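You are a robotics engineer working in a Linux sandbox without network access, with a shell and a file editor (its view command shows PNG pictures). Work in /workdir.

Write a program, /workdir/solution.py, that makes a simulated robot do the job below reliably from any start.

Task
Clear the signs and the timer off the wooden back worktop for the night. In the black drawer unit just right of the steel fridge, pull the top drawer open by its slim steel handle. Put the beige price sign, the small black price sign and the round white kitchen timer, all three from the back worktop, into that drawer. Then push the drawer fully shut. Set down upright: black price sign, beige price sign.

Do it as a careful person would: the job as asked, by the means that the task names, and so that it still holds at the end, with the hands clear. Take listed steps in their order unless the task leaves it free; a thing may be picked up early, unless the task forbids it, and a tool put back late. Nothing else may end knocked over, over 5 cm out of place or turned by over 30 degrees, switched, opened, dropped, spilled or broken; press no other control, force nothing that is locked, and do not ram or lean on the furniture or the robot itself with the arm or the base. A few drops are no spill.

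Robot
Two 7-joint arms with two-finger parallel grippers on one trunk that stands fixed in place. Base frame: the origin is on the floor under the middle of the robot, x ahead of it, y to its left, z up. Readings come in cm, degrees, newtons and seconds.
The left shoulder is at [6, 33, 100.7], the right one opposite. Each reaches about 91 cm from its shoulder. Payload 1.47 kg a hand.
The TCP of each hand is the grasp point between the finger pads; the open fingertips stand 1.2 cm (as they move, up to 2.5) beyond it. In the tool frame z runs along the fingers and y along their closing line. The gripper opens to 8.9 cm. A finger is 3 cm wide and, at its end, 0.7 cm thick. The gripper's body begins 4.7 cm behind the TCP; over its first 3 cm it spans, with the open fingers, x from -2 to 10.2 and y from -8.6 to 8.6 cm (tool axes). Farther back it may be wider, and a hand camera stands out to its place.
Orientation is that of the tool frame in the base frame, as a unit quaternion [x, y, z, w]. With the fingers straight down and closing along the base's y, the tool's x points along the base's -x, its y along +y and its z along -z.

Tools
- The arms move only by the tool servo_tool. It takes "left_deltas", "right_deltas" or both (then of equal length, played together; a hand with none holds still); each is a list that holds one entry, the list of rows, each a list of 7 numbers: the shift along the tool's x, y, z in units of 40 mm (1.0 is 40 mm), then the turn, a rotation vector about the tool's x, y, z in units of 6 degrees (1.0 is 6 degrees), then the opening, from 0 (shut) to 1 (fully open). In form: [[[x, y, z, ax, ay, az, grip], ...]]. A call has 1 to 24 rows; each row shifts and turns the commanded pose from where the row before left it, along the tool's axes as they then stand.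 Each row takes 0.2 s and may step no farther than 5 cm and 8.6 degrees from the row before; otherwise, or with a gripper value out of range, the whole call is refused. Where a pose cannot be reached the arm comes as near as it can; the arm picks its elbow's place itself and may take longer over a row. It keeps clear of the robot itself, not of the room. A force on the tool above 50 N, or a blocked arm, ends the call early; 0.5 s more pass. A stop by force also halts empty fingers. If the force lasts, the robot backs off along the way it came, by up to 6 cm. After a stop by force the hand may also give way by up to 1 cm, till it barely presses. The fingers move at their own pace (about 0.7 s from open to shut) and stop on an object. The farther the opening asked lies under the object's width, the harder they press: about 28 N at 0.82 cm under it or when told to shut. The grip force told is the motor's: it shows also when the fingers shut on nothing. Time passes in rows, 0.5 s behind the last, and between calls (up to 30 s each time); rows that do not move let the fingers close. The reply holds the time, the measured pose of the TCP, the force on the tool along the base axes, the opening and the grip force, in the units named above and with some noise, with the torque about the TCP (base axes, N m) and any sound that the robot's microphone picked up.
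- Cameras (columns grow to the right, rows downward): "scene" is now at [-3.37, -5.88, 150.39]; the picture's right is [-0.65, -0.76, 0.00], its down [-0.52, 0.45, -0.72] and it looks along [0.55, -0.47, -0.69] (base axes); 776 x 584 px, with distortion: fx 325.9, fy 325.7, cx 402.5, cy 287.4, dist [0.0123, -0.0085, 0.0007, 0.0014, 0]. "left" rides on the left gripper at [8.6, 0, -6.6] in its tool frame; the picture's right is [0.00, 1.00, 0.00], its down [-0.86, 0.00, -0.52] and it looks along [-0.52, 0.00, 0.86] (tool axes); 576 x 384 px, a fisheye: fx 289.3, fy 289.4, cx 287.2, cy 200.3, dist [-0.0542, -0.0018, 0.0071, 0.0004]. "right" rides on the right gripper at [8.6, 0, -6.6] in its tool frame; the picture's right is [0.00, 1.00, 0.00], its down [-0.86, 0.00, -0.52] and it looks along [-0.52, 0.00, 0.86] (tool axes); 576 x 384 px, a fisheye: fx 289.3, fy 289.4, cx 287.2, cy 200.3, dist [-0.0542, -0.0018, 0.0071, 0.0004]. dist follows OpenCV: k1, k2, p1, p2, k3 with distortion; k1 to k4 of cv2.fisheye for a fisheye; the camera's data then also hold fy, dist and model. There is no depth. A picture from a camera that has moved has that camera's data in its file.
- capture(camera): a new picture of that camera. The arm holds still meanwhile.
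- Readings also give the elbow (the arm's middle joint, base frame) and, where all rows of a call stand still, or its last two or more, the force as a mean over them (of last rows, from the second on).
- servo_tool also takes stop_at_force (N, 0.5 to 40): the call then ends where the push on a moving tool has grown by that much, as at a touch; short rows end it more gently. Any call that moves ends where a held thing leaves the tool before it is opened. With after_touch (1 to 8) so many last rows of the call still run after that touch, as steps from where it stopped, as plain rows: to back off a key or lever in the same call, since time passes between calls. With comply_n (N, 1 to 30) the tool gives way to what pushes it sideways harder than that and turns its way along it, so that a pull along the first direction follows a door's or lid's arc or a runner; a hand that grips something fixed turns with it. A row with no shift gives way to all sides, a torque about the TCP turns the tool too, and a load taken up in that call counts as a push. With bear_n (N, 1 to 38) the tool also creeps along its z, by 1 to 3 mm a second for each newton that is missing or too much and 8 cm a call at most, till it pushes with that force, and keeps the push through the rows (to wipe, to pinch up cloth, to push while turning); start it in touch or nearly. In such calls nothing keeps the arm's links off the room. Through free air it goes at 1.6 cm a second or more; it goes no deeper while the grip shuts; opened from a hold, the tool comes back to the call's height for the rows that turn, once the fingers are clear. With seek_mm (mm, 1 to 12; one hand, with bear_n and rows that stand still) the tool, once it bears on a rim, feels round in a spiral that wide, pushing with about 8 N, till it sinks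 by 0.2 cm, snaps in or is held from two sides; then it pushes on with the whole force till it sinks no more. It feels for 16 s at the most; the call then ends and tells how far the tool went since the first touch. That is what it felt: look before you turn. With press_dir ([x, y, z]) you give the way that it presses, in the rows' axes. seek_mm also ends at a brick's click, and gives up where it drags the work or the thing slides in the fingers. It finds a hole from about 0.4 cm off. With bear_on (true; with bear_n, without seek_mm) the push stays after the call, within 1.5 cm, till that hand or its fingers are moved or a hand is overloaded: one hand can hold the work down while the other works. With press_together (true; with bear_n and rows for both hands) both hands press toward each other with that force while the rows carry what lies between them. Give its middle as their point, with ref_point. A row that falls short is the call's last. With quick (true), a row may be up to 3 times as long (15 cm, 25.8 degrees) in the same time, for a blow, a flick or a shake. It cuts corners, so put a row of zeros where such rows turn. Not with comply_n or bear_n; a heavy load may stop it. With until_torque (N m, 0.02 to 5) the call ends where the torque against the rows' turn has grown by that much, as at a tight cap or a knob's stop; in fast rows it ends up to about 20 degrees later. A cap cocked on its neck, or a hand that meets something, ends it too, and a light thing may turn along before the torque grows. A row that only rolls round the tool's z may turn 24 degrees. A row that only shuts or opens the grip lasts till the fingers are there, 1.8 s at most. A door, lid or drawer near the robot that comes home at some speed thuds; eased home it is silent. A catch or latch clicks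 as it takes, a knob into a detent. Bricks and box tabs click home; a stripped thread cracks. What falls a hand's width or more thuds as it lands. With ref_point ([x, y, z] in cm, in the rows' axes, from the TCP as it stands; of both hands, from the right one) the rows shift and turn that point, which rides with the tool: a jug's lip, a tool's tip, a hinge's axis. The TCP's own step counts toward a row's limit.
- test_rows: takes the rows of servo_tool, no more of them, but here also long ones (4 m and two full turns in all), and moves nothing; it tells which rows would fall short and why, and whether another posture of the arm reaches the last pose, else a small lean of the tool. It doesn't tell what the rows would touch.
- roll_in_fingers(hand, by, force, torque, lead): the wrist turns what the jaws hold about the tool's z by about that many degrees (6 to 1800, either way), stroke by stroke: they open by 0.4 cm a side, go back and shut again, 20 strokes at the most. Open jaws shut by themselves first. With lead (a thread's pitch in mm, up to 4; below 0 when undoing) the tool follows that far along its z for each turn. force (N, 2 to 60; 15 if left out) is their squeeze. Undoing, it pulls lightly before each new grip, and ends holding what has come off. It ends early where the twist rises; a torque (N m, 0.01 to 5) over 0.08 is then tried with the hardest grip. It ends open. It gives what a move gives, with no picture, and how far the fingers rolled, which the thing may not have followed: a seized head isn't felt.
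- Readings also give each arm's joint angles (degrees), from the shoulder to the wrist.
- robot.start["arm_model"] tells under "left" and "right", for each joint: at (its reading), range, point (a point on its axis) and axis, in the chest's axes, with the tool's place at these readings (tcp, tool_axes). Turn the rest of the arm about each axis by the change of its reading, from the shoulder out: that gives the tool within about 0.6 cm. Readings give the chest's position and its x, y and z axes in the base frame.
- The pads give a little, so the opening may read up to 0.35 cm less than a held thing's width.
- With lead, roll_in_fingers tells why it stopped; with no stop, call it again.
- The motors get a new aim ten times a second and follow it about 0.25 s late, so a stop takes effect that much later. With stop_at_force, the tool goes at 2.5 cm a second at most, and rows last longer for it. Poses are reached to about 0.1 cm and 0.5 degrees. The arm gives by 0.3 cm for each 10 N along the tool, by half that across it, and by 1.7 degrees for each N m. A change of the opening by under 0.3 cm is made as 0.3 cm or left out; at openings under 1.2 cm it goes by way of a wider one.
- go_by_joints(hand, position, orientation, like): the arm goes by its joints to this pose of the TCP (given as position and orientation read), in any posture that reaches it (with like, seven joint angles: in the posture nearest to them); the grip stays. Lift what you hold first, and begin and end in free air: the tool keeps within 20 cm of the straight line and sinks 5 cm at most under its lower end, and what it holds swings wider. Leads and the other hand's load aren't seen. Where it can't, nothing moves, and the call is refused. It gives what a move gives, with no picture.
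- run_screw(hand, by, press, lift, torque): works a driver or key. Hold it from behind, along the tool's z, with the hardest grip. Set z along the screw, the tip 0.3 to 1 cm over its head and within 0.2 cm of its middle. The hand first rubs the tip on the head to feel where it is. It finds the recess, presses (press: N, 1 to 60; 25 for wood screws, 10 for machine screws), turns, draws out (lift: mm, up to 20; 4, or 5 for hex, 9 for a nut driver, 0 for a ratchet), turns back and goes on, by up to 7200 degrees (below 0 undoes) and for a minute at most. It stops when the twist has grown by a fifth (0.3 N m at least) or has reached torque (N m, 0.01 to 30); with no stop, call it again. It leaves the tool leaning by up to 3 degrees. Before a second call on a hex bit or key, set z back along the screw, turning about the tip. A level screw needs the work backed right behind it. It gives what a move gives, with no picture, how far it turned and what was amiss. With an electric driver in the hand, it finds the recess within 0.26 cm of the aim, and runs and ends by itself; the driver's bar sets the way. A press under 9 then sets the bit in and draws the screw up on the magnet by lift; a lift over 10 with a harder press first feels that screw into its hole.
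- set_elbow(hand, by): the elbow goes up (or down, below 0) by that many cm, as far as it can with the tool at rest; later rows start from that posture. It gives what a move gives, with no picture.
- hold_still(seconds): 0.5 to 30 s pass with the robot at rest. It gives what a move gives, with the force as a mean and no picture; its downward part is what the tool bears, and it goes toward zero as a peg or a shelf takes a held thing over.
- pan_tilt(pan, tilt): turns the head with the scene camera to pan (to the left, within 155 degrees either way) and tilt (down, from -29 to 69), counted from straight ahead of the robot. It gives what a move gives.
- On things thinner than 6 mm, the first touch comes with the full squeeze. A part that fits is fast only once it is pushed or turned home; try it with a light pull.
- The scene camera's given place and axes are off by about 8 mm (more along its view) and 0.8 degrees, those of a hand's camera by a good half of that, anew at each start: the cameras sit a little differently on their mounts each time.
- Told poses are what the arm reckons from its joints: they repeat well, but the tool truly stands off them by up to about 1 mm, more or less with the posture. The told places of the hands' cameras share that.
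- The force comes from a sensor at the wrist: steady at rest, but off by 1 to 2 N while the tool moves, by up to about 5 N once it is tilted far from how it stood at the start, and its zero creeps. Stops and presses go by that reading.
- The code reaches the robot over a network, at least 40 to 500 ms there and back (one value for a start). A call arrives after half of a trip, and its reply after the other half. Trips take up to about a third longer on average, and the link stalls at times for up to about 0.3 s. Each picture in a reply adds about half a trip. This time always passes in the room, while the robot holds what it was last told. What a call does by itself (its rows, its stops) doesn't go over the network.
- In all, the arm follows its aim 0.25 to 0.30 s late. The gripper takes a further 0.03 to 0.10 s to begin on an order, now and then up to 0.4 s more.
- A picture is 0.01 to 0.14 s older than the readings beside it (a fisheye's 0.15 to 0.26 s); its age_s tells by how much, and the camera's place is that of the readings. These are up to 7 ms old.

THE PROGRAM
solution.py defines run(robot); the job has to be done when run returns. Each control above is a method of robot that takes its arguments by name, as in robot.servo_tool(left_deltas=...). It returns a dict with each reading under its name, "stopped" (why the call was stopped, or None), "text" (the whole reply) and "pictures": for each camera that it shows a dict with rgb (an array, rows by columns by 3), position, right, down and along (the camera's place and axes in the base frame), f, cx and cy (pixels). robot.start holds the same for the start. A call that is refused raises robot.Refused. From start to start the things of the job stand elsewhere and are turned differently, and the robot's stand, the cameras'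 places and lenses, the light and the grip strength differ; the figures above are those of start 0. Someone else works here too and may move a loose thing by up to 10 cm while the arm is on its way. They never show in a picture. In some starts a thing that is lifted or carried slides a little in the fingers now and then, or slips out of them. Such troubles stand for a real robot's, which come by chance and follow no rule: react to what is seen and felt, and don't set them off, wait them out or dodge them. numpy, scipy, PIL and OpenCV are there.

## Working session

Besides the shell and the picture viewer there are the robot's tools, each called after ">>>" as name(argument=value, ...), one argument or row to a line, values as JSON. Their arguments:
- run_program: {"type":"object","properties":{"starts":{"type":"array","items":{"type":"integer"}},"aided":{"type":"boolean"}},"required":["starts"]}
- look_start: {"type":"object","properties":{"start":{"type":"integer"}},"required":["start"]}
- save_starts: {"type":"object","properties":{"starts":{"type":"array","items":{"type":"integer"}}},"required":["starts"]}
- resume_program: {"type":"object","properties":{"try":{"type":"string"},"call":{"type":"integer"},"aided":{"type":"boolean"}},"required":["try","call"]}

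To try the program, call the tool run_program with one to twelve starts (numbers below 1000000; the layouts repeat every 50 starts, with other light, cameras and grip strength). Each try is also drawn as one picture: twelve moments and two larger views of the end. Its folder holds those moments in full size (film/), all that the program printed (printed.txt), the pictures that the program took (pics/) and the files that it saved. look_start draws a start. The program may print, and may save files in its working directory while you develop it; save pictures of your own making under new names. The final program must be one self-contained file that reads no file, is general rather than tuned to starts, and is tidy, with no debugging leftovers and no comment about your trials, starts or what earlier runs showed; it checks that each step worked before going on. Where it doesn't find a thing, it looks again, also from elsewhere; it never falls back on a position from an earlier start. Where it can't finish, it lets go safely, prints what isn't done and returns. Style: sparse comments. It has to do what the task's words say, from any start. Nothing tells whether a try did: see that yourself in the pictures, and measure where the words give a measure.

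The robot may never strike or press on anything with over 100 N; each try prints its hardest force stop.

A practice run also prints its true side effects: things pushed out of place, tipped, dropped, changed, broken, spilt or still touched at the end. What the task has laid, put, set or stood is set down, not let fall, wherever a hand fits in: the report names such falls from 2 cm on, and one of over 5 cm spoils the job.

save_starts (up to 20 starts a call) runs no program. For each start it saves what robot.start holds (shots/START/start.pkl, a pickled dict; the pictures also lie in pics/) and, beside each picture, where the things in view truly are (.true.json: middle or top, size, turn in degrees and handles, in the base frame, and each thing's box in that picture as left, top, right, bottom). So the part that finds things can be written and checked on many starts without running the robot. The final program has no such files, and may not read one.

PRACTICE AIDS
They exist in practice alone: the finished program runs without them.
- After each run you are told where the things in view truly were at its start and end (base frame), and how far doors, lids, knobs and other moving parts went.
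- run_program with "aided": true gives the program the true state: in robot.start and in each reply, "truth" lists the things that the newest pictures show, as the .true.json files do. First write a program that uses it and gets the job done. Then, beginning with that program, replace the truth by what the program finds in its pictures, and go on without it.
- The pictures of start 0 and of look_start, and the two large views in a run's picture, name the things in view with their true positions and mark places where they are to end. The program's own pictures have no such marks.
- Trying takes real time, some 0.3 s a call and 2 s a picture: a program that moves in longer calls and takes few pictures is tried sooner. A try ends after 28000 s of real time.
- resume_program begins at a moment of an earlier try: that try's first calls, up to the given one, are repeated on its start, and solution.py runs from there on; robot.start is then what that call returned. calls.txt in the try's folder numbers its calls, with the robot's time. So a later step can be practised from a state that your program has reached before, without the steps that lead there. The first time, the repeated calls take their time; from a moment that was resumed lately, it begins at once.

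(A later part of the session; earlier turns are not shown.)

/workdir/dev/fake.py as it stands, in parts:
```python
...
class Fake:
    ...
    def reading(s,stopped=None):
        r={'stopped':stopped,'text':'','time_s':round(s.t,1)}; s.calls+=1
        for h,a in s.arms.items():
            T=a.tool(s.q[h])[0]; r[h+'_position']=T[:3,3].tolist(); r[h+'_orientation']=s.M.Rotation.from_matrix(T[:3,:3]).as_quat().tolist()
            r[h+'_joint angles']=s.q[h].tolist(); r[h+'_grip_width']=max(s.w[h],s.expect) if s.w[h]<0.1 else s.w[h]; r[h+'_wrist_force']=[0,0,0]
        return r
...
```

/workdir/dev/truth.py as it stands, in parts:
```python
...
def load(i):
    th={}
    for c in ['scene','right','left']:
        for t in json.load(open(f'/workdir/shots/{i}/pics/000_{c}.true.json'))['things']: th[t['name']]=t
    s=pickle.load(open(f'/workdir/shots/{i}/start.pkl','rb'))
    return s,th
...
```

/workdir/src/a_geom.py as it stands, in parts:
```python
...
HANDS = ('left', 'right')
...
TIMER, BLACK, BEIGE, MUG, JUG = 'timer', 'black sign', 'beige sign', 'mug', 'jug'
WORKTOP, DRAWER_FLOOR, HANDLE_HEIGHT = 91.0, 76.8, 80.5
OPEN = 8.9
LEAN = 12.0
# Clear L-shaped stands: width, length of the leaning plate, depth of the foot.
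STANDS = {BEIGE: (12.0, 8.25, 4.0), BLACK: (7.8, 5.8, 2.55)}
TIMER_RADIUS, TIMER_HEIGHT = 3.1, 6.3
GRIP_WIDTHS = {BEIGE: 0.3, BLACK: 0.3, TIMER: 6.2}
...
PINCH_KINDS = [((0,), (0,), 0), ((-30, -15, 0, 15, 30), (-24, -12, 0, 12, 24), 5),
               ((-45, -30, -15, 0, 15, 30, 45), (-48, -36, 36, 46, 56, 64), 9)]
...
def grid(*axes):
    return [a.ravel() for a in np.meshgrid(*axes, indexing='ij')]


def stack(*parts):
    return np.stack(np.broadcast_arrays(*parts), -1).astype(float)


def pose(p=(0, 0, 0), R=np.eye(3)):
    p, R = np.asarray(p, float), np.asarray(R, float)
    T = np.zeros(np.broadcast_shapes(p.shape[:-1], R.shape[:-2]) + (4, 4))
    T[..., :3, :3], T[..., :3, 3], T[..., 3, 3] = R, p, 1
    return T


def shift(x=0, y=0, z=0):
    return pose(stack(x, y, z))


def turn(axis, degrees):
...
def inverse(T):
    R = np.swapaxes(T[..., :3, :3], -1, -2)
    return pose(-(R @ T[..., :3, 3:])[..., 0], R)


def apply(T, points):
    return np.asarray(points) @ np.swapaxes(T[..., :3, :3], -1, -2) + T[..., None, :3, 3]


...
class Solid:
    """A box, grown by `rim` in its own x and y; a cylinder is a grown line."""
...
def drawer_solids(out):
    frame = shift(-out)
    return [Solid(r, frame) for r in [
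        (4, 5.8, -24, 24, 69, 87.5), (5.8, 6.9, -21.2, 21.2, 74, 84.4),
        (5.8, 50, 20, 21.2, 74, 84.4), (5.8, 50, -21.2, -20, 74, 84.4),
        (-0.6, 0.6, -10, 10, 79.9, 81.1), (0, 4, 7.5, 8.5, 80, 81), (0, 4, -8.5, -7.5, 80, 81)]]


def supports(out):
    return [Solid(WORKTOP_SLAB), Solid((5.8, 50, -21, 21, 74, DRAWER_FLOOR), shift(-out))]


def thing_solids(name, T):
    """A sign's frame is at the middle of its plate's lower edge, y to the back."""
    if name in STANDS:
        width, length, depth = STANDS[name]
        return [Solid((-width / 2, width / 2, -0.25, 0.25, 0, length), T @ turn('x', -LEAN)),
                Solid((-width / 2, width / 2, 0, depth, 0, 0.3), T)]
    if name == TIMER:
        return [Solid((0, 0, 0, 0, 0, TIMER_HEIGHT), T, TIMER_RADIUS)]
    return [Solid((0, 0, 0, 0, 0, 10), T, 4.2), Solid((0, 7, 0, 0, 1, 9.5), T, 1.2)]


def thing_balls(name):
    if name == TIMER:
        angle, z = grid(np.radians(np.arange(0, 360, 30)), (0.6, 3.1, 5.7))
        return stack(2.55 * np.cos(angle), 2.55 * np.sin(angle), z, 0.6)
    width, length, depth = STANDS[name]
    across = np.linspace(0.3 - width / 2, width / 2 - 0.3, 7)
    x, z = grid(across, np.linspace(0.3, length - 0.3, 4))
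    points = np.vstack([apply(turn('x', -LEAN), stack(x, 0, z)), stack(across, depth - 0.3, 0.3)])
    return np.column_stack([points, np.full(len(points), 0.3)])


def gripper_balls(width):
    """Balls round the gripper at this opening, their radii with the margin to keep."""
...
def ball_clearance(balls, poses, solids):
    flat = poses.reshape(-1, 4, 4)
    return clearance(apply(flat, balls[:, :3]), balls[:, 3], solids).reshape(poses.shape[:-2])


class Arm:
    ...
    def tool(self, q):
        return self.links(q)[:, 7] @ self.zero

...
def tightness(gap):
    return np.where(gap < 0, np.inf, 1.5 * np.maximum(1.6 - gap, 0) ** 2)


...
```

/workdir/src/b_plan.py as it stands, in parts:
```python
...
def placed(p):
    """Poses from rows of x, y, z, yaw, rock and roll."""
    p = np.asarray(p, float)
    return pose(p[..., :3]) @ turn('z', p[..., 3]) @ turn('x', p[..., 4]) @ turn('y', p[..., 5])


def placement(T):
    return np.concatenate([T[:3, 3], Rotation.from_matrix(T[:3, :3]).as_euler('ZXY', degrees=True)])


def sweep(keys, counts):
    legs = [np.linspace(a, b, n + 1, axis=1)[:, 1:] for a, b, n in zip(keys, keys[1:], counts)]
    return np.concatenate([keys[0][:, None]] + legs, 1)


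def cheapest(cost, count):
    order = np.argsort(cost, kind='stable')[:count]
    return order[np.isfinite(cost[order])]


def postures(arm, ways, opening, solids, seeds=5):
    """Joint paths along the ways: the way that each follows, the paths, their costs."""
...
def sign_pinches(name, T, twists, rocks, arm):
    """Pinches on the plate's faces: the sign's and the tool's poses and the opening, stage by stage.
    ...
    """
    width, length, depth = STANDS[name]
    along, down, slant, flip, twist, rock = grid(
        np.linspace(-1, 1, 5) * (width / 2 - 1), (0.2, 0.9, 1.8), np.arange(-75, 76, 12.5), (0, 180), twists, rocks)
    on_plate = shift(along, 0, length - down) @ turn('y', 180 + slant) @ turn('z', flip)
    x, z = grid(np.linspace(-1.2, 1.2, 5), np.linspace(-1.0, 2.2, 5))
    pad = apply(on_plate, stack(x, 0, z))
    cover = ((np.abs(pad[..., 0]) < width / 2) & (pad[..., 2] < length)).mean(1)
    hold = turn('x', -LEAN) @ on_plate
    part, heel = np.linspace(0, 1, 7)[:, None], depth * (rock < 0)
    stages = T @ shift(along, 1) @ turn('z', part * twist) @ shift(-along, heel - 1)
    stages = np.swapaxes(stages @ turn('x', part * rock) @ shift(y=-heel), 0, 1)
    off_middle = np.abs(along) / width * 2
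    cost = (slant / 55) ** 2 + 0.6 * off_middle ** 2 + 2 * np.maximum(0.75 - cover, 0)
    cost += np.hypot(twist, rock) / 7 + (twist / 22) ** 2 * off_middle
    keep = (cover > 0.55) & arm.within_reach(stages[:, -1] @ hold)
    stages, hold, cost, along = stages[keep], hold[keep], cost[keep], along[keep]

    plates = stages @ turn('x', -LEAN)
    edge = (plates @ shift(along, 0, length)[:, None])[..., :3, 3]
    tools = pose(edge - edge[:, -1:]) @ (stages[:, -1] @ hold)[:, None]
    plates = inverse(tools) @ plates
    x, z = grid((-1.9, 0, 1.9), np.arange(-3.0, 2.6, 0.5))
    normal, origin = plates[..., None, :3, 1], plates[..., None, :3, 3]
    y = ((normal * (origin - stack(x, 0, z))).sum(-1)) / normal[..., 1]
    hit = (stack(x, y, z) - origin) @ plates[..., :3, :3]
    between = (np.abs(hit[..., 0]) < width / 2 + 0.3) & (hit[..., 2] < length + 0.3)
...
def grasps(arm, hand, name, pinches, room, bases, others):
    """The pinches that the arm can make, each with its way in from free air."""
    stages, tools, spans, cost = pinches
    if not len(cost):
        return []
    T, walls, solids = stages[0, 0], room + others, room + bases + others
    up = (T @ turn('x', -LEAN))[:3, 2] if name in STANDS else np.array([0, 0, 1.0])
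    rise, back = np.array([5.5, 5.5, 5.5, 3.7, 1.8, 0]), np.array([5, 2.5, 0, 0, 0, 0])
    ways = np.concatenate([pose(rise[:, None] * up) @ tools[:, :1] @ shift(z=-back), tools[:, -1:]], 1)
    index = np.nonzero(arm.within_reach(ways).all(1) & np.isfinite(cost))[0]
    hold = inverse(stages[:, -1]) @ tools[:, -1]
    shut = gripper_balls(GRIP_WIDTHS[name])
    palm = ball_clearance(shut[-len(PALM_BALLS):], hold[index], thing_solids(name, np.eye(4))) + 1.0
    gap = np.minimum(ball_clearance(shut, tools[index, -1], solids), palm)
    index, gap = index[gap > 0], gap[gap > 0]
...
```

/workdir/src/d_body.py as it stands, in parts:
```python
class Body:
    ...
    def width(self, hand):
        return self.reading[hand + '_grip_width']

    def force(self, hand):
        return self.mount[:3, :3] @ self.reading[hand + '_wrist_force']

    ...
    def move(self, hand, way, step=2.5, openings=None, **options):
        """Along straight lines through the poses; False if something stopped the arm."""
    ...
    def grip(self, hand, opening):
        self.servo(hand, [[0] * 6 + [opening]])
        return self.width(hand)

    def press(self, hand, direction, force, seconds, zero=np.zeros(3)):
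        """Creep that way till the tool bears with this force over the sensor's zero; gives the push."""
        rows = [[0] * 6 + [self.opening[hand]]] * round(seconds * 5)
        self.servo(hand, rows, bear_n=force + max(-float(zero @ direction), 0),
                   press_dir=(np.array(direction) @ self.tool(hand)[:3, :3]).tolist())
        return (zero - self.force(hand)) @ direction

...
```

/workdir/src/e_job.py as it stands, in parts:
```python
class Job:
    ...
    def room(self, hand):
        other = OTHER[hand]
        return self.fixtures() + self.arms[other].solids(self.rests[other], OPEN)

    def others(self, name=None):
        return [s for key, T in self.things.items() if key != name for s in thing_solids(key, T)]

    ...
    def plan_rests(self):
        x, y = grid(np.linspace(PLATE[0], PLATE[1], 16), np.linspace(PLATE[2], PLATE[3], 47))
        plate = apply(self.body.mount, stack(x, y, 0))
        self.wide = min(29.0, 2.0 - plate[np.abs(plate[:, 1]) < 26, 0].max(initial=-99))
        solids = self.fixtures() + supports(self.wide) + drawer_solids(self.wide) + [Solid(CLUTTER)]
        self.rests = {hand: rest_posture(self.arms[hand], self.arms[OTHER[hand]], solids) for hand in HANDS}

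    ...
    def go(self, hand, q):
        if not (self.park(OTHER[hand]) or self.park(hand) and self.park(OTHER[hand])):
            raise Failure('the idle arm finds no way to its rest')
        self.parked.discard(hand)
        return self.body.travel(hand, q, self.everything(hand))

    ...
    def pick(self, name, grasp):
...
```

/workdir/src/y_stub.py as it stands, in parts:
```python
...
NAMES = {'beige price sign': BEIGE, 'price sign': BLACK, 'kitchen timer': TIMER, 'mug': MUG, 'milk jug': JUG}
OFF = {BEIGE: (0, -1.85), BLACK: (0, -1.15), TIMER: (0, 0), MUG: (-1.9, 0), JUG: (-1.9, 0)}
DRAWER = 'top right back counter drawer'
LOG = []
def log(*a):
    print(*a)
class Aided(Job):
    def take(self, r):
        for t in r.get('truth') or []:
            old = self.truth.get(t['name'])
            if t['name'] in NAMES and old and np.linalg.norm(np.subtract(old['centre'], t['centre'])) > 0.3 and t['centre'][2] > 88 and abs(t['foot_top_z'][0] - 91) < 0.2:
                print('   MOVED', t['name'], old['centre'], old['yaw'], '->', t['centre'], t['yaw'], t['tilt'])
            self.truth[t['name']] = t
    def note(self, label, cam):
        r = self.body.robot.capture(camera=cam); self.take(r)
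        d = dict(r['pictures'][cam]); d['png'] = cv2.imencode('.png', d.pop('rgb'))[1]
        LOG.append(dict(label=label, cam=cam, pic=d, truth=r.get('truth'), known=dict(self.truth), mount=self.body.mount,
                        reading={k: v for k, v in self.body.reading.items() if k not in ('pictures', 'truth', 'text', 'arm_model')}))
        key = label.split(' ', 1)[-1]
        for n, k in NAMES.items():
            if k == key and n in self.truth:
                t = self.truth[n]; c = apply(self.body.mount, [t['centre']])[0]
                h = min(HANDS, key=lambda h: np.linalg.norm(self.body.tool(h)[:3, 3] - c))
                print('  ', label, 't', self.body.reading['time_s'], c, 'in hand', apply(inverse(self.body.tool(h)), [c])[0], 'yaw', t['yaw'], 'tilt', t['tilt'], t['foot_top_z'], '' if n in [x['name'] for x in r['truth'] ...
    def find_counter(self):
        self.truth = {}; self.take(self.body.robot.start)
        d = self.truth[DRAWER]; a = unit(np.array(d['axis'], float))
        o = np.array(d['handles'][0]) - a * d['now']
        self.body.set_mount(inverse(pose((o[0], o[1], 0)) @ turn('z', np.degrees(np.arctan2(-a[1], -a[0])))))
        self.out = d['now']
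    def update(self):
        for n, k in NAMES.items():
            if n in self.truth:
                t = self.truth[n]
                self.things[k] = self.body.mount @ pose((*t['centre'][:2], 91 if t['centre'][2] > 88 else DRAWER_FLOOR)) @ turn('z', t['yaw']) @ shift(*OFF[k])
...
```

View /workdir/runs/012_start23/film.png

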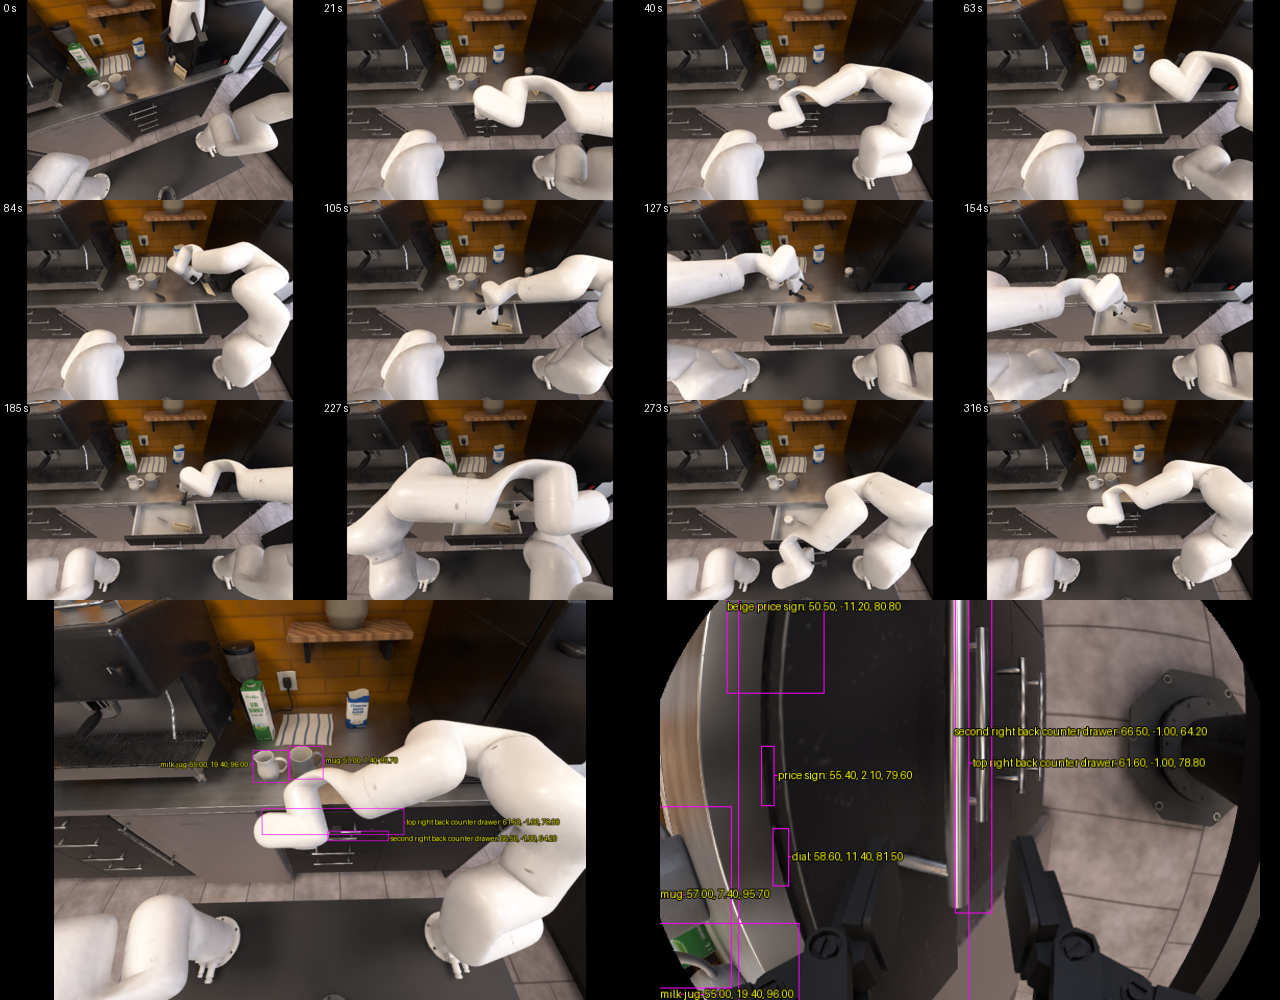

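```bash
cd /workdir; cat src/x_exp.py; cat dev/build.sh; cp solution.py /tmp/sol_aided_012.py; cat > solution.py <<'E'
def run(robot):
    s = robot.start
    print(s['text'][:1500])
    r = robot.capture(camera='scene')
    print([(t['name'], t['now']) for t in r['truth'] if 'drawer' in t['name']])
    robot.capture(camera='right')
E
```

```text
import pickle
np.set_printoptions(precision=2, suppress=True, linewidth=220)
def run(robot):
    st = dict(robot.start); st.update({k: v for k, v in pickle.load(open('/workdir/shots/4/start.pkl', 'rb')).items() if k in ('arm_model', 'chest position', 'chest axes')})
    b = Body.__new__(Body); b.robot, b.reading, b.mount, b.opening = robot, robot.start, np.eye(4), {'left': 0, 'right': 0}
    h = 'right' if robot.start['right_grip_width'] < 7 and robot.start['right_grip_width'] > 5 else 'left'
    T0 = b.tool(h)
    def say(l): print(l, b.reading['time_s'], (b.tool(h) - T0)[:3, 3], b.force(h), b.reading[h + '_torque'], b.width(h), b.reading['stopped'], '|', b.reading['text'][-160:].replace('\n', ' ') if 0 else '')
    say('start'); print(b.reading[h+'_joint angles'])
    for z in (-1, -2, -3, -3.5, -3.8, -4.0, -4.2, -4.4):
        b.move(h, shift(z=z) @ T0, step=0.5); say('to %.1f' % z)
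        if b.force(h)[2] > 8: break
    b.move(h, shift(z=-3.2) @ T0); say('up')
    for k in range(3):
        b.press(h, (0, 0, -1), 4, 1.5); say('press')
    print(b.reading['text'])
#!/bin/bash
cd /workdir/src; cat "$@" > /workdir/solution.py; python3 -m py_compile /workdir/solution.py && wc -l /workdir/solution.py
```

>>> resume_program(
  try="012_start23",
  call=128,
  aided=true,
)

```text
start 23: the program crashed; ended at 250 s after 1 calls; force stops 2, the hardest at 67 N; side effects: none; picture: runs/013_start23/film.png
truly, at the start (base frame, cm): top right back counter drawer middle [63.5, -1.0, 78.8], slid to 3.0 (shut 0.0, open 47.5); kitchen timer middle [67.7, -35.1, 92.7], turned -162.0 degrees; price sign middle [44.2, 3.0, 93.9], turned 59.0 degrees; beige price sign middle [52.4, -35.5, 95.0], turned -165.0 degrees; oven door middle [45.1, -56.0, 122.9], turned to 0.0 degrees (shut 0.0, open 88.0); milk jug middle [55.0, 19.4, 96.0], turned -90.0 degrees
truly, at the end (base frame, cm): top right back counter drawer middle [40.7, -1.0, 78.8], slid to 25.8 (shut 0.0, open 47.5); kitchen timer middle [37.2, 11.4, 78.5], turned -30.0 degrees; top right back counter drawer inside top [47.3, -1.0, 76.8], turned -90.0 degrees; price sign middle [33.9, 2.1, 79.6], turned 61.0 degrees; beige price sign middle [29.1, -11.2, 80.8], turned -105.0 degrees; dial middle [37.2, 11.4, 81.5], turned to 0.2 degrees (shut 0.0, open 355.0)
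truly, parts that move: top right back counter drawer slides from 0 (shut) to 475 (open) mm: 30 at the start, 30 to 297.9 on the way, 258 at the end; oven door turns from 0 (shut) to 88 (open) degrees: 0 at the start, 0 to 0 on the way, 0 at the end; dial turns from 0 (shut) to 355 (open) degrees: 0 at the start, 0 to 0.2 on the way, 0.2 at the end; second right back counter drawer slides from 0 (shut) to 475 (open) mm: 0 at the start, 0 to 0 on the way, 0 at the end; third right back counter drawer slides from 0 (shut) to 475 (open) mm: 0 at the start, 0 to 0 on the way, 0 at the end; oven power switch turns from -9 (shut) to 9 (open) degrees: 9 at the start, 9 to 9 on the way, 9 at the end
time_s: 250.3
left_position: [2.64, 32.99, 165.48]
left_orientation: [0.537, -0.001, 0.844, 0.001]
left_wrist_force: [-0.2, -0.4, -0.3]
left_torque: [-0.05, -0.01, 0.05]
left_grip_width: 5.41
left_gripper_force: 0.1
left_joint angles: [70.3, -56.2, 30.9, 89.5, -89.0, 89.4, 38.0]
left_elbow: [-3.91, 52.6, 120.81]
right_position: [12.46, 0.89, 86.74]
right_orientation: [0.702, 0.658, 0.078, 0.261]
right_wrist_force: [0.2, -0.6, 0.6]
right_torque: [0.1, 0.07, 0.04]
right_grip_width: 8.4
right_gripper_force: 0.0
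right_joint angles: [65.5, -1.7, 29.0, 137.6, -27.4, 65.8, 24.4]
right_elbow: [5.23, -28.61, 130.1]
chest position: [-0.0, -0.0, 100.69]
chest axes: [[1.0, 0.0, 0.0], [0.0, 1.0, 0.0], [0.0, 0.0, 1.0]]
head pan, tilt: [-1.1, 51.1]
stops so far: 2, the hardest at 67 N
Traceback (most recent call last):
  File "solution.py", line 5, in run
    print([(t['name'], t['now']) for t in r['truth'] if 'drawer' in t['name']])
                       ~^^^^^^^
KeyError: 'now'
```

```bash
cd /workdir; grep -n -E " (10[3-9]|11[0-3])\.[0-9] s" runs/012_start5/calls.txt; cat > src/x_exp.py <<'E'

class Resumed:
    def __init__(self, robot, layout):
        self.r = robot; self.Refused = robot.Refused
        self.start = dict(pickle.load(open('/workdir/shots/%d/start.pkl' % layout, 'rb')))
        self.first = dict(self.start)
        self.start.update({k: v for k, v in robot.hold_still(seconds=0.5).items() if not k.startswith('chest')})
    def __getattr__(self, k): return getattr(self.r, k)
def resume(robot, layout):
    import json
    robot = Resumed(robot, layout)
    job = Aided(robot); robot.start['truth'] = sum([json.load(open('/workdir/shots/%d/pics/000_%s.true.json' % (layout, c)))['things'] for c in ('scene', 'left', 'right')], [])
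    job.find_counter(); job.plan_rests()
    job.take(robot.capture(camera='scene')); job.out = job.truth[DRAWER]['now']; job.update()
    job.body.opening = {h: job.body.width(h) for h in HANDS}
    return job
def true_pose(job, n):
    t = job.truth[n]; name = NAMES[n]
    return t, apply(job.body.mount, [t['centre']])[0]
def run(robot):
    job = resume(robot, 5); body = job.body
    n = 'beige price sign'; t, c = true_pose(job, n); print(t, c, job.out)
    yaw = t['yaw'] + placement(body.mount)[3]
    L = 4.1
    F = pose((c[0], c[1], DRAWER_FLOOR)) @ turn('z', yaw) @ shift(y=-4.5)
    del job.things[BEIGE]
    phi = np.radians(np.linspace(-16, 56, 19))
    tips = stack(0, -L * np.sin(phi), L * np.cos(phi))
    hand = 'left'; arm = job.arms[hand]
    lean, slant, flip = grid((-10, 0, 10, 20), np.arange(-40, 41, 10), (0, 180))
    R = turn('x', lean) @ turn('y', 180 + slant) @ turn('z', flip) @ shift(z=-2.47)
    pts = np.vstack([tips[0] + (0, 0, 8), tips[0] + (0, 0, 2), tips, tips[-1] + (0, -2, 0.5), tips[-1] + (0, -2.5, 8)])
    ways = F @ pose(pts)[None] @ R[:, None]
    solids = job.room(hand) + drawer_solids(job.out) + job.others()
    gap = ball_clearance(gripper_balls(0), ways, solids).min(1)
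    which, path, strain = postures(arm, ways, 0, solids)
    total = strain + tightness(gap[which]) + (slant[which] / 30) ** 2 + ((lean[which] - 5) / 20) ** 2
    k = total.argmin(); i = which[k]; way = ways[i]; print('lean', lean[i], slant[i], total[k], gap[i])
    body.grip(hand, 0); print(job.go(hand, path[k, 0])); body.move(hand, way[0]); body.move(hand, way[1])
    def say(l):
        job.take(robot.capture(camera='scene')); job.take(robot.capture(camera=hand)); t, c = true_pose(job, n)
        print(l, 'tip', apply(inverse(F) @ body.tool(hand), [(0, 0, 2.47)])[0].round(2), 'F', body.force(hand) - zero, 'c', apply(inverse(F), [c])[0], t['yaw'], t['tilt'], body.reading['stopped'])
    zero = body.force(hand); say('above')
    body.press(hand, (0, 0, -1), 4, 3.0, zero); say('touch')
    down = (np.array((0, 0, -1)) @ body.tool(hand)[:3, :3]).tolist()
    for a, b in ((2, 6), (6, 10), (10, 14), (14, 17), (17, 20)):
        off = pose(body.tool(hand)[:3, 3] - way[a][:3, 3])
        body.move(hand, off @ way[a + 1:b + 1], bear_n=4, press_dir=down); say('phi %.0f' % np.degrees(phi[b - 2]))
    body.move(hand, way[-2], step=0.3); say('off')
    body.move(hand, way[-1]); say('up')
E
dev/build.sh a_geom.py b_plan.py d_body.py e_job.py y_stub.py x_exp.py
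```

```text
59:59 105.4 s servo_tool
60:60 105.5 s capture
61:61 105.6 s capture
62:62 107.1 s servo_tool
63:63 109.6 s go_by_joints
64:64 112.0 s go_by_joints
65:65 112.1 s capture
1059 /workdir/solution.py
```

>>> resume_program(
  try="012_start5",
  call=65,
  aided=true,
)

```text
start 5: the program ran to its end; ended at 138 s after 34 calls; force stops 0; side effects: none; picture: runs/014_start5/film.png
truly, at the start (base frame, cm): top right back counter drawer middle [78.6, 19.0, 78.8], slid to 3.0 (shut 0.0, open 47.5); kitchen timer middle [78.1, 12.1, 92.7], turned 174.0 degrees; price sign middle [64.8, 5.3, 93.9], turned -106.0 degrees; beige price sign middle [73.4, -4.3, 95.0], turned 77.0 degrees; oven door middle [60.1, -36.0, 122.9], turned to 0.0 degrees (shut 0.0, open 88.0)
truly, at the end (base frame, cm): top right back counter drawer middle [53.0, 19.0, 78.8], slid to 28.55 (shut 0.0, open 47.5); kitchen timer middle [78.1, 12.1, 92.7], turned 174.0 degrees; top right back counter drawer inside top [59.6, 19.0, 76.8], turned -90.0 degrees; price sign middle [64.8, 5.3, 93.9], turned -106.0 degrees; beige price sign middle [46.4, 7.0, 80.8], turned 91.0 degrees; dial middle [78.1, 12.1, 95.8], turned to 0.0 degrees (shut 0.0, open 355.0); oven stop key middle [60.2, -24.3, 153.0], slid to -0.0 (shut 0.0, open 0.2); oven time dial middle [59.1, -24.3, 147.5], turned to 0.0 degrees (shut 0.0, open 180.0); oven start key middle [60.2, -47.7, 153.0], slid to -0.0 (shut 0.0, open 0.2); mug middle [72.0, 37.4, 95.7], turned -70.0 degrees; second right back counter drawer middle [81.6, 19.0, 64.2], slid to 0.0 (shut 0.0, open 47.5)
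truly, parts that move: top right back counter drawer slides from 0 (shut) to 475 (open) mm: 30 at the start, 29.9 to 285.5 on the way, 285.5 at the end; oven door turns from 0 (shut) to 88 (open) degrees: 0 at the start, 0 to 0 on the way, 0 at the end; dial turns from 0 (shut) to 355 (open) degrees: 0 at the start, 0 to 0 on the way, 0 at the end; right espresso machine steam knob turns from 0 (shut) to 90 (open) degrees: 0 at the start, 0 to 0 on the way, 0 at the end; oven power switch turns from -9 (shut) to 9 (open) degrees: 9 at the start, 9 to 9 on the way, 9 at the end; second right back counter drawer slides from 0 (shut) to 475 (open) mm: 0 at the start, 0 to 0 on the way, 0 at the end; third right back counter drawer slides from 0 (shut) to 475 (open) mm: 0 at the start, 0 to 0 on the way, 0 at the end; oven stop key slides from 0 (shut) to 2 (open) mm: -0 at the start, -0 to -0 on the way, -0 at the end
{'name': 'beige price sign', 'centre': [40.3, 6.9, 77.7], 'size': [12.0, 4.2, 8.1], 'yaw': 91.0, 'tilt': 106, 'foot_top_z': [74.6, 80.9]} [-16.7 -12.1  77.7] 28.55
lean -10 0 0.7445700052680685 1.9383576463268728
True
above tip [0.1 1.2 6. ] F [0. 0. 0.] c [0.  4.5 0.9] 91.0 106 None
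touch tip [0.  1.1 3.9] F [-1.3  0.5  4.1] c [-0.1  4.4  0.9] 91.0 106 None
phi 0 tip [0.  0.1 3.9] F [-1.6 -0.1  3.6] c [-0.1  3.4  0.9] 91.0 106 None
phi 16 tip [-0.  -1.1  4. ] F [-2.  -0.3  5.7] c [-0.1  2.3  1.1] 91.0 103 None
phi 32 tip [-0.1 -2.3  4. ] F [-0.3  0.   6.3] c [-0.1  1.8  2.2] 91.0 88 None
phi 44 tip [-0. -3.  4.] F [0.5 0.3 7.3] c [-0.2  1.3  2.9] 91.0 77 None
phi 56 tip [-0.1 -3.6  3.9] F [1.5 0.9 6.1] c [-0.2  0.8  3.4] 91.0 68 None
off tip [ 0.  -5.3  3.2] F [-0.2  1.8 14.1] c [ 0.  -0.9  4.4] 92.0 16 None
up tip [ 0.1 -5.6  9.4] F [-0.2 -0.2 -0.4] c [-0.  -1.6  4. ] 91.0 0 None
```

```bash
cd /workdir; python3 - <<'E'
import re
p='src/a_geom.py'; s=open(p).read()
s=s.replace("""LEAN = 12.0
# Clear L-shaped stands: width, length of the leaning plate, depth of the foot.
STANDS = {BEIGE: (12.0, 8.25, 4.0), BLACK: (7.8, 5.8, 2.55)}
""","""FINGERTIP = 2.47
# Clear L-shaped stands: width, length of the leaning plate, depth of the foot, lean.
STANDS = {BEIGE: (12.0, 8.25, 4.0, 12.0), BLACK: (7.8, 5.9, 2.55, 16.0)}
UPRIGHT, ON_BACK, ON_FACE = 'upright', 'on its back', 'on its face'
""")
s=s.replace("""        width, length, depth = STANDS[name]
        return [Solid((-width / 2, width / 2, -0.25, 0.25, 0, length), T @ turn('x', -LEAN)),""","""        width, length, depth, lean = STANDS[name]
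        return [Solid((-width / 2, width / 2, -0.25, 0.25, 0, length), T @ turn('x', -lean)),""")
s=s.replace("""    width, length, depth = STANDS[name]
    across""","""    width, length, depth, lean = STANDS[name]
    across""").replace("apply(turn('x', -LEAN), stack(x, 0, z))","apply(turn('x', -lean), stack(x, 0, z))")
s=s.replace('''def thing_balls(name):''','''def resting(name, attitude):
    """A sign's pose in a level frame; a fallen one has the edge that it tips over on the frame's x axis."""
    _, length, depth, lean = STANDS[name]
    if attitude == ON_BACK:
        top = apply(turn('x', -lean), [(0, 0, length)])[0]
        return turn('x', -90 - np.degrees(np.arctan2(depth - top[1], top[2]))) @ shift(y=-depth)
    if attitude == ON_FACE:
        return turn('z', 180) @ turn('x', 90 + lean)
    return np.eye(4)


def thing_balls(name):''')
open(p,'w').write(s)
p='src/b_plan.py'; s=open(p).read()
s=s.replace("width, length, depth = STANDS[name]","width, length, depth, lean = STANDS[name]").replace("turn('x', -LEAN) @ on_plate","turn('x', -lean) @ on_plate").replace("stages @ turn('x', -LEAN)","stages @ turn('x', -lean)")
s=s.replace("(T @ turn('x', -LEAN))[:3, 2] if","(T @ turn('x', -STANDS[name][3]))[:3, 2] if")
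open(p,'w').write(s)
E
grep -n LEAN src/*.py
cat > src/x_exp.py <<'E'

class Resumed:
    def __init__(self, robot, layout):
        self.r = robot; self.Refused = robot.Refused
        self.start = dict(pickle.load(open('/workdir/shots/%d/start.pkl' % layout, 'rb')))
        self.start.update({k: v for k, v in robot.hold_still(seconds=0.5).items() if not k.startswith('chest')})
    def __getattr__(self, k): return getattr(self.r, k)
def resume(robot, layout, cls=Aided):
    import json
    robot = Resumed(robot, layout)
    job = cls(robot); robot.start['truth'] = sum([json.load(open('/workdir/shots/%d/pics/000_%s.true.json' % (layout, c)))['things'] for c in ('scene', 'left', 'right')], [])
    job.find_counter(); job.plan_rests()
    job.take(robot.capture(camera='scene')); job.out = job.truth[DRAWER]['now']; job.update()
    job.body.opening = {h: job.body.width(h) for h in HANDS}
    return job
TRUE = {v: k for k, v in NAMES.items()}
def true_state(job, name):
    t = job.truth[TRUE[name]]; c = apply(job.body.mount, [t['centre']])[0]; yaw = t['yaw'] + placement(job.body.mount)[3]
    z = WORKTOP if c[2] > 88 else DRAWER_FLOOR
    ctr = np.array((0, -OFF[name][1], t['size'][2] / 2))
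    att = min((UPRIGHT, ON_BACK, ON_FACE), key=lambda a: abs(np.degrees(np.arccos(resting(name, a)[2, 2])) - t['tilt']))
    R = resting(name, att); F = turn('z', yaw + 180 * (att == ON_FACE))
    o = c - apply(F @ R, [ctr])[0]
    return att, pose((o[0], o[1], z)) @ F, t['tilt']
E
cat > src/x_top.py <<'E'
def look(job, name, hand=None):
    job.note('x', 'scene')
    if hand: job.note('x', hand)
    att, F, tilt = true_state(job, name); job.things[name] = F @ resting(name, att)
    return att, F, tilt
def knock(job, name, rock, spot):
    body = job.body
    att, F, tilt = look(job, name)
    others, bases = job.others(name), supports(job.out); found = []
    rooms = {hand: job.room(hand) + drawer_solids(job.out) for hand in HANDS}
    for tw, ro, _ in PINCH_KINDS[:2]:
        for hand, arm in job.arms.items(): found += grasps(arm, hand, name, sign_pinches(name, F, tw, ro, arm), rooms[hand], bases, others)
        if found: break
    g = min(found, key=lambda g: g.cost)
    if not job.pick(name, g): print('no pick'); return
    S = np.array(spot, float); a = placement(g.seat); b = a.copy(); b[2] = max(a[2], S[2]) + 2; c = b.copy(); c[:2] = S[:2]; c[3] += (S[3] - a[3] + 180) % 360 - 180; c[4] = 0; d = c.copy(); d[2] = S[2] + 0.3
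    body.move(g.hand, placed(sweep([x[None] for x in (a, b, c, d)], (1, 6, 3)))[0] @ g.hold)
    heel = STANDS[name][2] * (rock < 0)
    body.move(g.hand, placed(d) @ shift(y=heel) @ turn('x', np.linspace(0, rock, 6)) @ shift(y=-heel) @ g.hold)
    body.grip(g.hand, 6); body.move(g.hand, body.tool(g.hand) @ shift(z=-4)); body.move(g.hand, shift(z=12) @ body.tool(g.hand))
    print('  knocked', look(job, name, g.hand)[::2])
def topple(job, name, lean_, roll_, force, miss):
    body = job.body; att, F, tilt = look(job, name)
    if att == UPRIGHT: return
    L = STANDS[name][2]; R0 = resting(name, att)
    top = apply(R0, [(0, 0 if att == ON_BACK else L, 0)])[0] + (0, miss, 0)
    lean, slant, flip = grid((lean_,), np.arange(-40, 41, 10), (roll_, roll_ + 180))
    R = turn('x', lean) @ turn('y', 180 + slant) @ turn('z', flip) @ shift(z=-FINGERTIP)
    pts = top + np.array([(0, 0, 8), (0, 0, 1.5), (0, 0, 0), (0, -0.7 * L, 0), (0, -1.4 * L, -0.7 * L), (0, -1.4 * L - 1, 8)])
    ways = F @ pose(pts)[None] @ R[:, None]; best = []
    for hand, arm in job.arms.items():
        solids = job.room(hand) + drawer_solids(job.out) + job.others(name)
        gap = ball_clearance(gripper_balls(0), ways, solids).min(1)
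        which, path, strain = postures(arm, ways, 0, solids)
        total = strain + tightness(gap[which]) + (slant[which] / 20) ** 2
        best += [(total[k], hand, which[k], path[k, 0]) for k in cheapest(total, 1)]
    if not best: print('no topple plan'); return False
    cost, hand, i, q = min(best, key=lambda b: b[0]); way = ways[i]
    body.grip(hand, 0); job.go(hand, q); body.move(hand, way[:2])
    out = []
    def say():
        job.take(body.robot.capture(camera=hand)); t = job.truth[TRUE[name]]; tip = apply(inverse(F) @ body.tool(hand), [(0, 0, FINGERTIP)])[0]
        out.append('(%.1f %.1f F%.0f c%.1f t%d)' % (tip[1], tip[2], (body.force(hand) - zero)[2], apply(inverse(F) @ body.mount, [t['centre']])[0][1], t['tilt']))
    zero = body.force(hand)
    body.press(hand, (0, 0, -1), force, 2.4, zero); say()
    down = (np.array((0, 0, -1)) @ body.tool(hand)[:3, :3]).tolist()
    for k in range(5):
        body.move(hand, pose(F[:3, 1] * -0.3 * L) @ body.tool(hand), step=0.2, bear_n=force + zero[2].clip(0), press_dir=down); say()
    body.move(hand, pose(F[:3, :3] @ np.array([(0, -1, 0.7), (0, -1.5, 10)]).T).reshape(-1, 4, 4) if 0 else pose(np.array([(0, -1, 0.7), (0, -1.5, 10)]) @ F[:3, :3].T) @ body.tool(hand), step=1)
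    a2 = look(job, name, hand)
    print(name, att, 'lean', lean_, 'roll', roll_, 'slant', slant[i], 'F', force, 'miss', miss, ' '.join(out), '->', a2[2])
def run(robot):
    job = resume(robot, 5)
    try:
        for rock, lean, roll, force, miss in ((-52, 10, 0, 4, 0), (-52, 20, 0, 4, 0), (-52, 10, 90, 4, 0), (-52, 25, 90, 4, 0), (-52, 0, 0, 4, -0.4), (35, 10, 0, 4, 0), (35, 20, 90, 4, 0)):
            if look(job, BEIGE)[0] == UPRIGHT: knock(job, BEIGE, rock, (-11, 5, DRAWER_FLOOR, 0 if rock < 0 else 180))
            topple(job, BEIGE, lean, roll, force, miss)
    finally:
        pickle.dump(LOG, open('log.pkl', 'wb'))
E
sed -i 's/^def log(\*a):/def log(*a):\n    if a[0] in QUIET: return/; s/^LOG = \[\]/LOG = []; QUIET = ()/' src/y_stub.py; echo "QUIET = ('pinch', 'guided')" >> src/x_top.py
python3 - <<'E'
p='/workdir/src/y_stub.py'; s=open(p).read()
s=s.replace("if k == key and n in self.truth:","if k == key and n in self.truth and 'pinch' not in QUIET:")
open(p,'w').write(s)
E
dev/build.sh a_geom.py b_plan.py d_body.py e_job.py y_stub.py x_exp.py x_top.py
```

```text
1106 /workdir/solution.py
```

>>> resume_program(
  try="012_start5",
  call=65,
  aided=true,
)

```text
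start 5: the program ran to its end; ended at 170 s after 57 calls; force stops 0; side effects: tea time sign tipped; picture: runs/015_start5/film.png
truly, at the start (base frame, cm): top right back counter drawer middle [78.6, 19.0, 78.8], slid to 3.0 (shut 0.0, open 47.5); kitchen timer middle [78.1, 12.1, 92.7], turned 174.0 degrees; price sign middle [64.8, 5.3, 93.9], turned -106.0 degrees; beige price sign middle [73.4, -4.3, 95.0], turned 77.0 degrees; oven door middle [60.1, -36.0, 122.9], turned to 0.0 degrees (shut 0.0, open 88.0)
truly, at the end (base frame, cm): top right back counter drawer middle [53.0, 19.0, 78.8], slid to 28.55 (shut 0.0, open 47.5); top right back counter drawer inside top [59.6, 19.0, 76.8], turned -90.0 degrees; price sign middle [64.8, 5.3, 93.9], turned -106.0 degrees; beige price sign middle [40.4, 6.9, 77.7], turned 91.0 degrees; mug middle [72.0, 37.4, 95.7], turned -70.0 degrees; second right back counter drawer middle [81.6, 19.0, 64.2], slid to 0.0 (shut 0.0, open 47.5)
truly, parts that move: top right back counter drawer slides from 0 (shut) to 475 (open) mm: 30 at the start, 30 to 285.5 on the way, 285.5 at the end; oven door turns from 0 (shut) to 88 (open) degrees: 0 at the start, 0 to 0 on the way, 0 at the end; oven stop key slides from 0 (shut) to 2 (open) mm: -0 at the start, -0 to -0 on the way, -0 at the end; oven time dial turns from 0 (shut) to 180 (open) degrees: 0 at the start, 0 to 0 on the way, 0 at the end; oven start key slides from 0 (shut) to 2 (open) mm: -0 at the start, -0 to -0 on the way, -0 at the end; dial turns from 0 (shut) to 355 (open) degrees: 0 at the start, 0 to 0 on the way, 0 at the end; second right back counter drawer slides from 0 (shut) to 475 (open) mm: 0 at the start, 0 to 0 on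 the way, 0 at the end
beige sign on its back lean 10 roll 0 slant 40 F 4 miss 0 (0.9 4.9 F3 c4.4 t106) (-0.3 5.0 F4 c3.9 t89) (-1.5 4.8 F2 c3.1 t72) (-2.7 4.2 F0 c4.7 t106) (-4.0 3.3 F0 c4.7 t106) (-5.1 2.3 F0 c4.7 t106) -> 106
no topple plan
no topple plan
no topple plan
beige sign on its back lean 0 roll 0 slant 0 F 4 miss -0.4 (0.6 3.9 F5 c4.5 t106) (-0.6 4.0 F5 c3.7 t96) (-1.8 3.9 F4 c3.0 t79) (-2.9 3.5 F0 c4.2 t106) (-4.2 2.4 F0 c4.2 t106) (-5.4 1.3 F0 c4.2 t106) -> 106
no topple plan
no topple plan
```

```bash
cd /workdir; python3 - <<'E'
p='src/x_top.py'; s=open(p).read()
s=s.replace("grid((lean_,), np.arange(-40, 41, 10), (roll_, roll_ + 180))","grid(lean_, np.arange(-40, 41, 10), (roll_, roll_ + 180))")
s=s.replace("""    for k in range(5):
        body.move(hand, pose(F[:3, 1] * -0.3 * L) @ body.tool(hand), step=0.2, bear_n=force + zero[2].clip(0), press_dir=down); say()
""","""    z0 = body.tool(hand)[2, 3]
    for k in range(8):
        body.move(hand, pose(F[:3, 1] * -1.0) @ body.tool(hand), step=0.1, bear_n=force + zero[2].clip(0), press_dir=down); say()
        if z0 - body.tool(hand)[2, 3] > 0.6 * L: break
""").replace("'lean', lean_,","'lean', lean[i],")
s=s[:s.index('def run(robot)')]+'''def run(robot):
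    job = resume(robot, 5)
    try:
        for rock, yaw, lean, roll, force, miss in ((-52, 90, (0,), 0, 9, 0.2), (-52, 0, (0,), 0, 9, 0.2), (-52, 0, (-10,), 0, 9, 0.2), (-52, 0, (10,), 0, 9, 0.5), (-52, 0, (0,), 90, 9, 0), (35, 180, (0, 10), 0, 9, 0), (35, 180, (10, 20), 90, 9, 0)):
            if look(job, BEIGE)[0] == UPRIGHT: knock(job, BEIGE, rock, (-11, 0, DRAWER_FLOOR, yaw))
            topple(job, BEIGE, lean, roll, force, miss)
    finally:
        pickle.dump(LOG, open('log.pkl', 'wb'))
QUIET = ('pinch', 'guided')
'''
open(p,'w').write(s)
E
dev/build.sh a_geom.py b_plan.py d_body.py e_job.py y_stub.py x_exp.py x_top.py
```

```text
1108 /workdir/solution.py
```

>>> resume_program(
  try="012_start5",
  call=65,
  aided=true,
)

```text
start 5: the program ran to its end; ended at 152 s after 42 calls; force stops 0; side effects: tea time sign tipped; picture: runs/016_start5/film.png
truly, at the start (base frame, cm): top right back counter drawer middle [78.6, 19.0, 78.8], slid to 3.0 (shut 0.0, open 47.5); kitchen timer middle [78.1, 12.1, 92.7], turned 174.0 degrees; price sign middle [64.8, 5.3, 93.9], turned -106.0 degrees; beige price sign middle [73.4, -4.3, 95.0], turned 77.0 degrees; oven door middle [60.1, -36.0, 122.9], turned to 0.0 degrees (shut 0.0, open 88.0)
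truly, at the end (base frame, cm): top right back counter drawer middle [53.0, 19.0, 78.8], slid to 28.55 (shut 0.0, open 47.5); kitchen timer middle [78.1, 12.1, 92.7], turned 174.0 degrees; top right back counter drawer inside top [59.6, 19.0, 76.8], turned -90.0 degrees; price sign middle [64.8, 5.3, 93.9], turned -106.0 degrees; beige price sign middle [46.0, 6.9, 78.0], turned 89.0 degrees; dial middle [78.1, 12.1, 95.8], turned to 0.0 degrees (shut 0.0, open 355.0); oven stop key middle [60.2, -24.3, 153.0], slid to -0.0 (shut 0.0, open 0.2); oven time dial middle [59.1, -24.3, 147.5], turned to 0.0 degrees (shut 0.0, open 180.0); oven start key middle [60.2, -47.7, 153.0], slid to -0.0 (shut 0.0, open 0.2); mug middle [72.0, 37.4, 95.7], turned -70.0 degrees; second right back counter drawer middle [81.6, 19.0, 64.2], slid to 0.0 (shut 0.0, open 47.5)
truly, parts that move: top right back counter drawer slides from 0 (shut) to 475 (open) mm: 30 at the start, 30 to 285.5 on the way, 285.5 at the end; oven door turns from 0 (shut) to 88 (open) degrees: 0 at the start, 0 to 0 on the way, 0 at the end; oven stop key slides from 0 (shut) to 2 (open) mm: -0 at the start, -0 to -0 on the way, -0 at the end; oven time dial turns from 0 (shut) to 180 (open) degrees: 0 at the start, 0 to 0 on the way, 0 at the end; oven start key slides from 0 (shut) to 2 (open) mm: -0 at the start, -0 to -0 on the way, -0 at the end; dial turns from 0 (shut) to 355 (open) degrees: 0 at the start, 0 to 0 on the way, 0 at the end; second right back counter drawer slides from 0 (shut) to 475 (open) mm: 0 at the start, 0 to 0 on the way, 0 at the end; third right back counter drawer slides from 0 (shut) to 475 (open) mm: 0 at the start, 0 to 0 on the way, 0 at the end
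beige sign on its back lean 0 roll 0 slant 0 F 9 miss 0.2 (1.3 3.9 F10 c4.3 t106) (0.2 4.0 F9 c3.9 t92) (-0.9 3.9 F8 c3.3 t77) (-1.6 3.2 F-0 c2.4 t37) (-2.6 2.4 F10 c0.8 t3) (-3.7 2.5 F8 c0.2 t10) (-4.8 2.5 F9 c-0.4 t17) (-5.8 2.3 F8 c-0.9 t25) (-6.6 1.3 F-0 c-1.2 t102) -> 102
no topple plan
no topple plan
no topple plan
no topple plan
no topple plan
no topple plan
```

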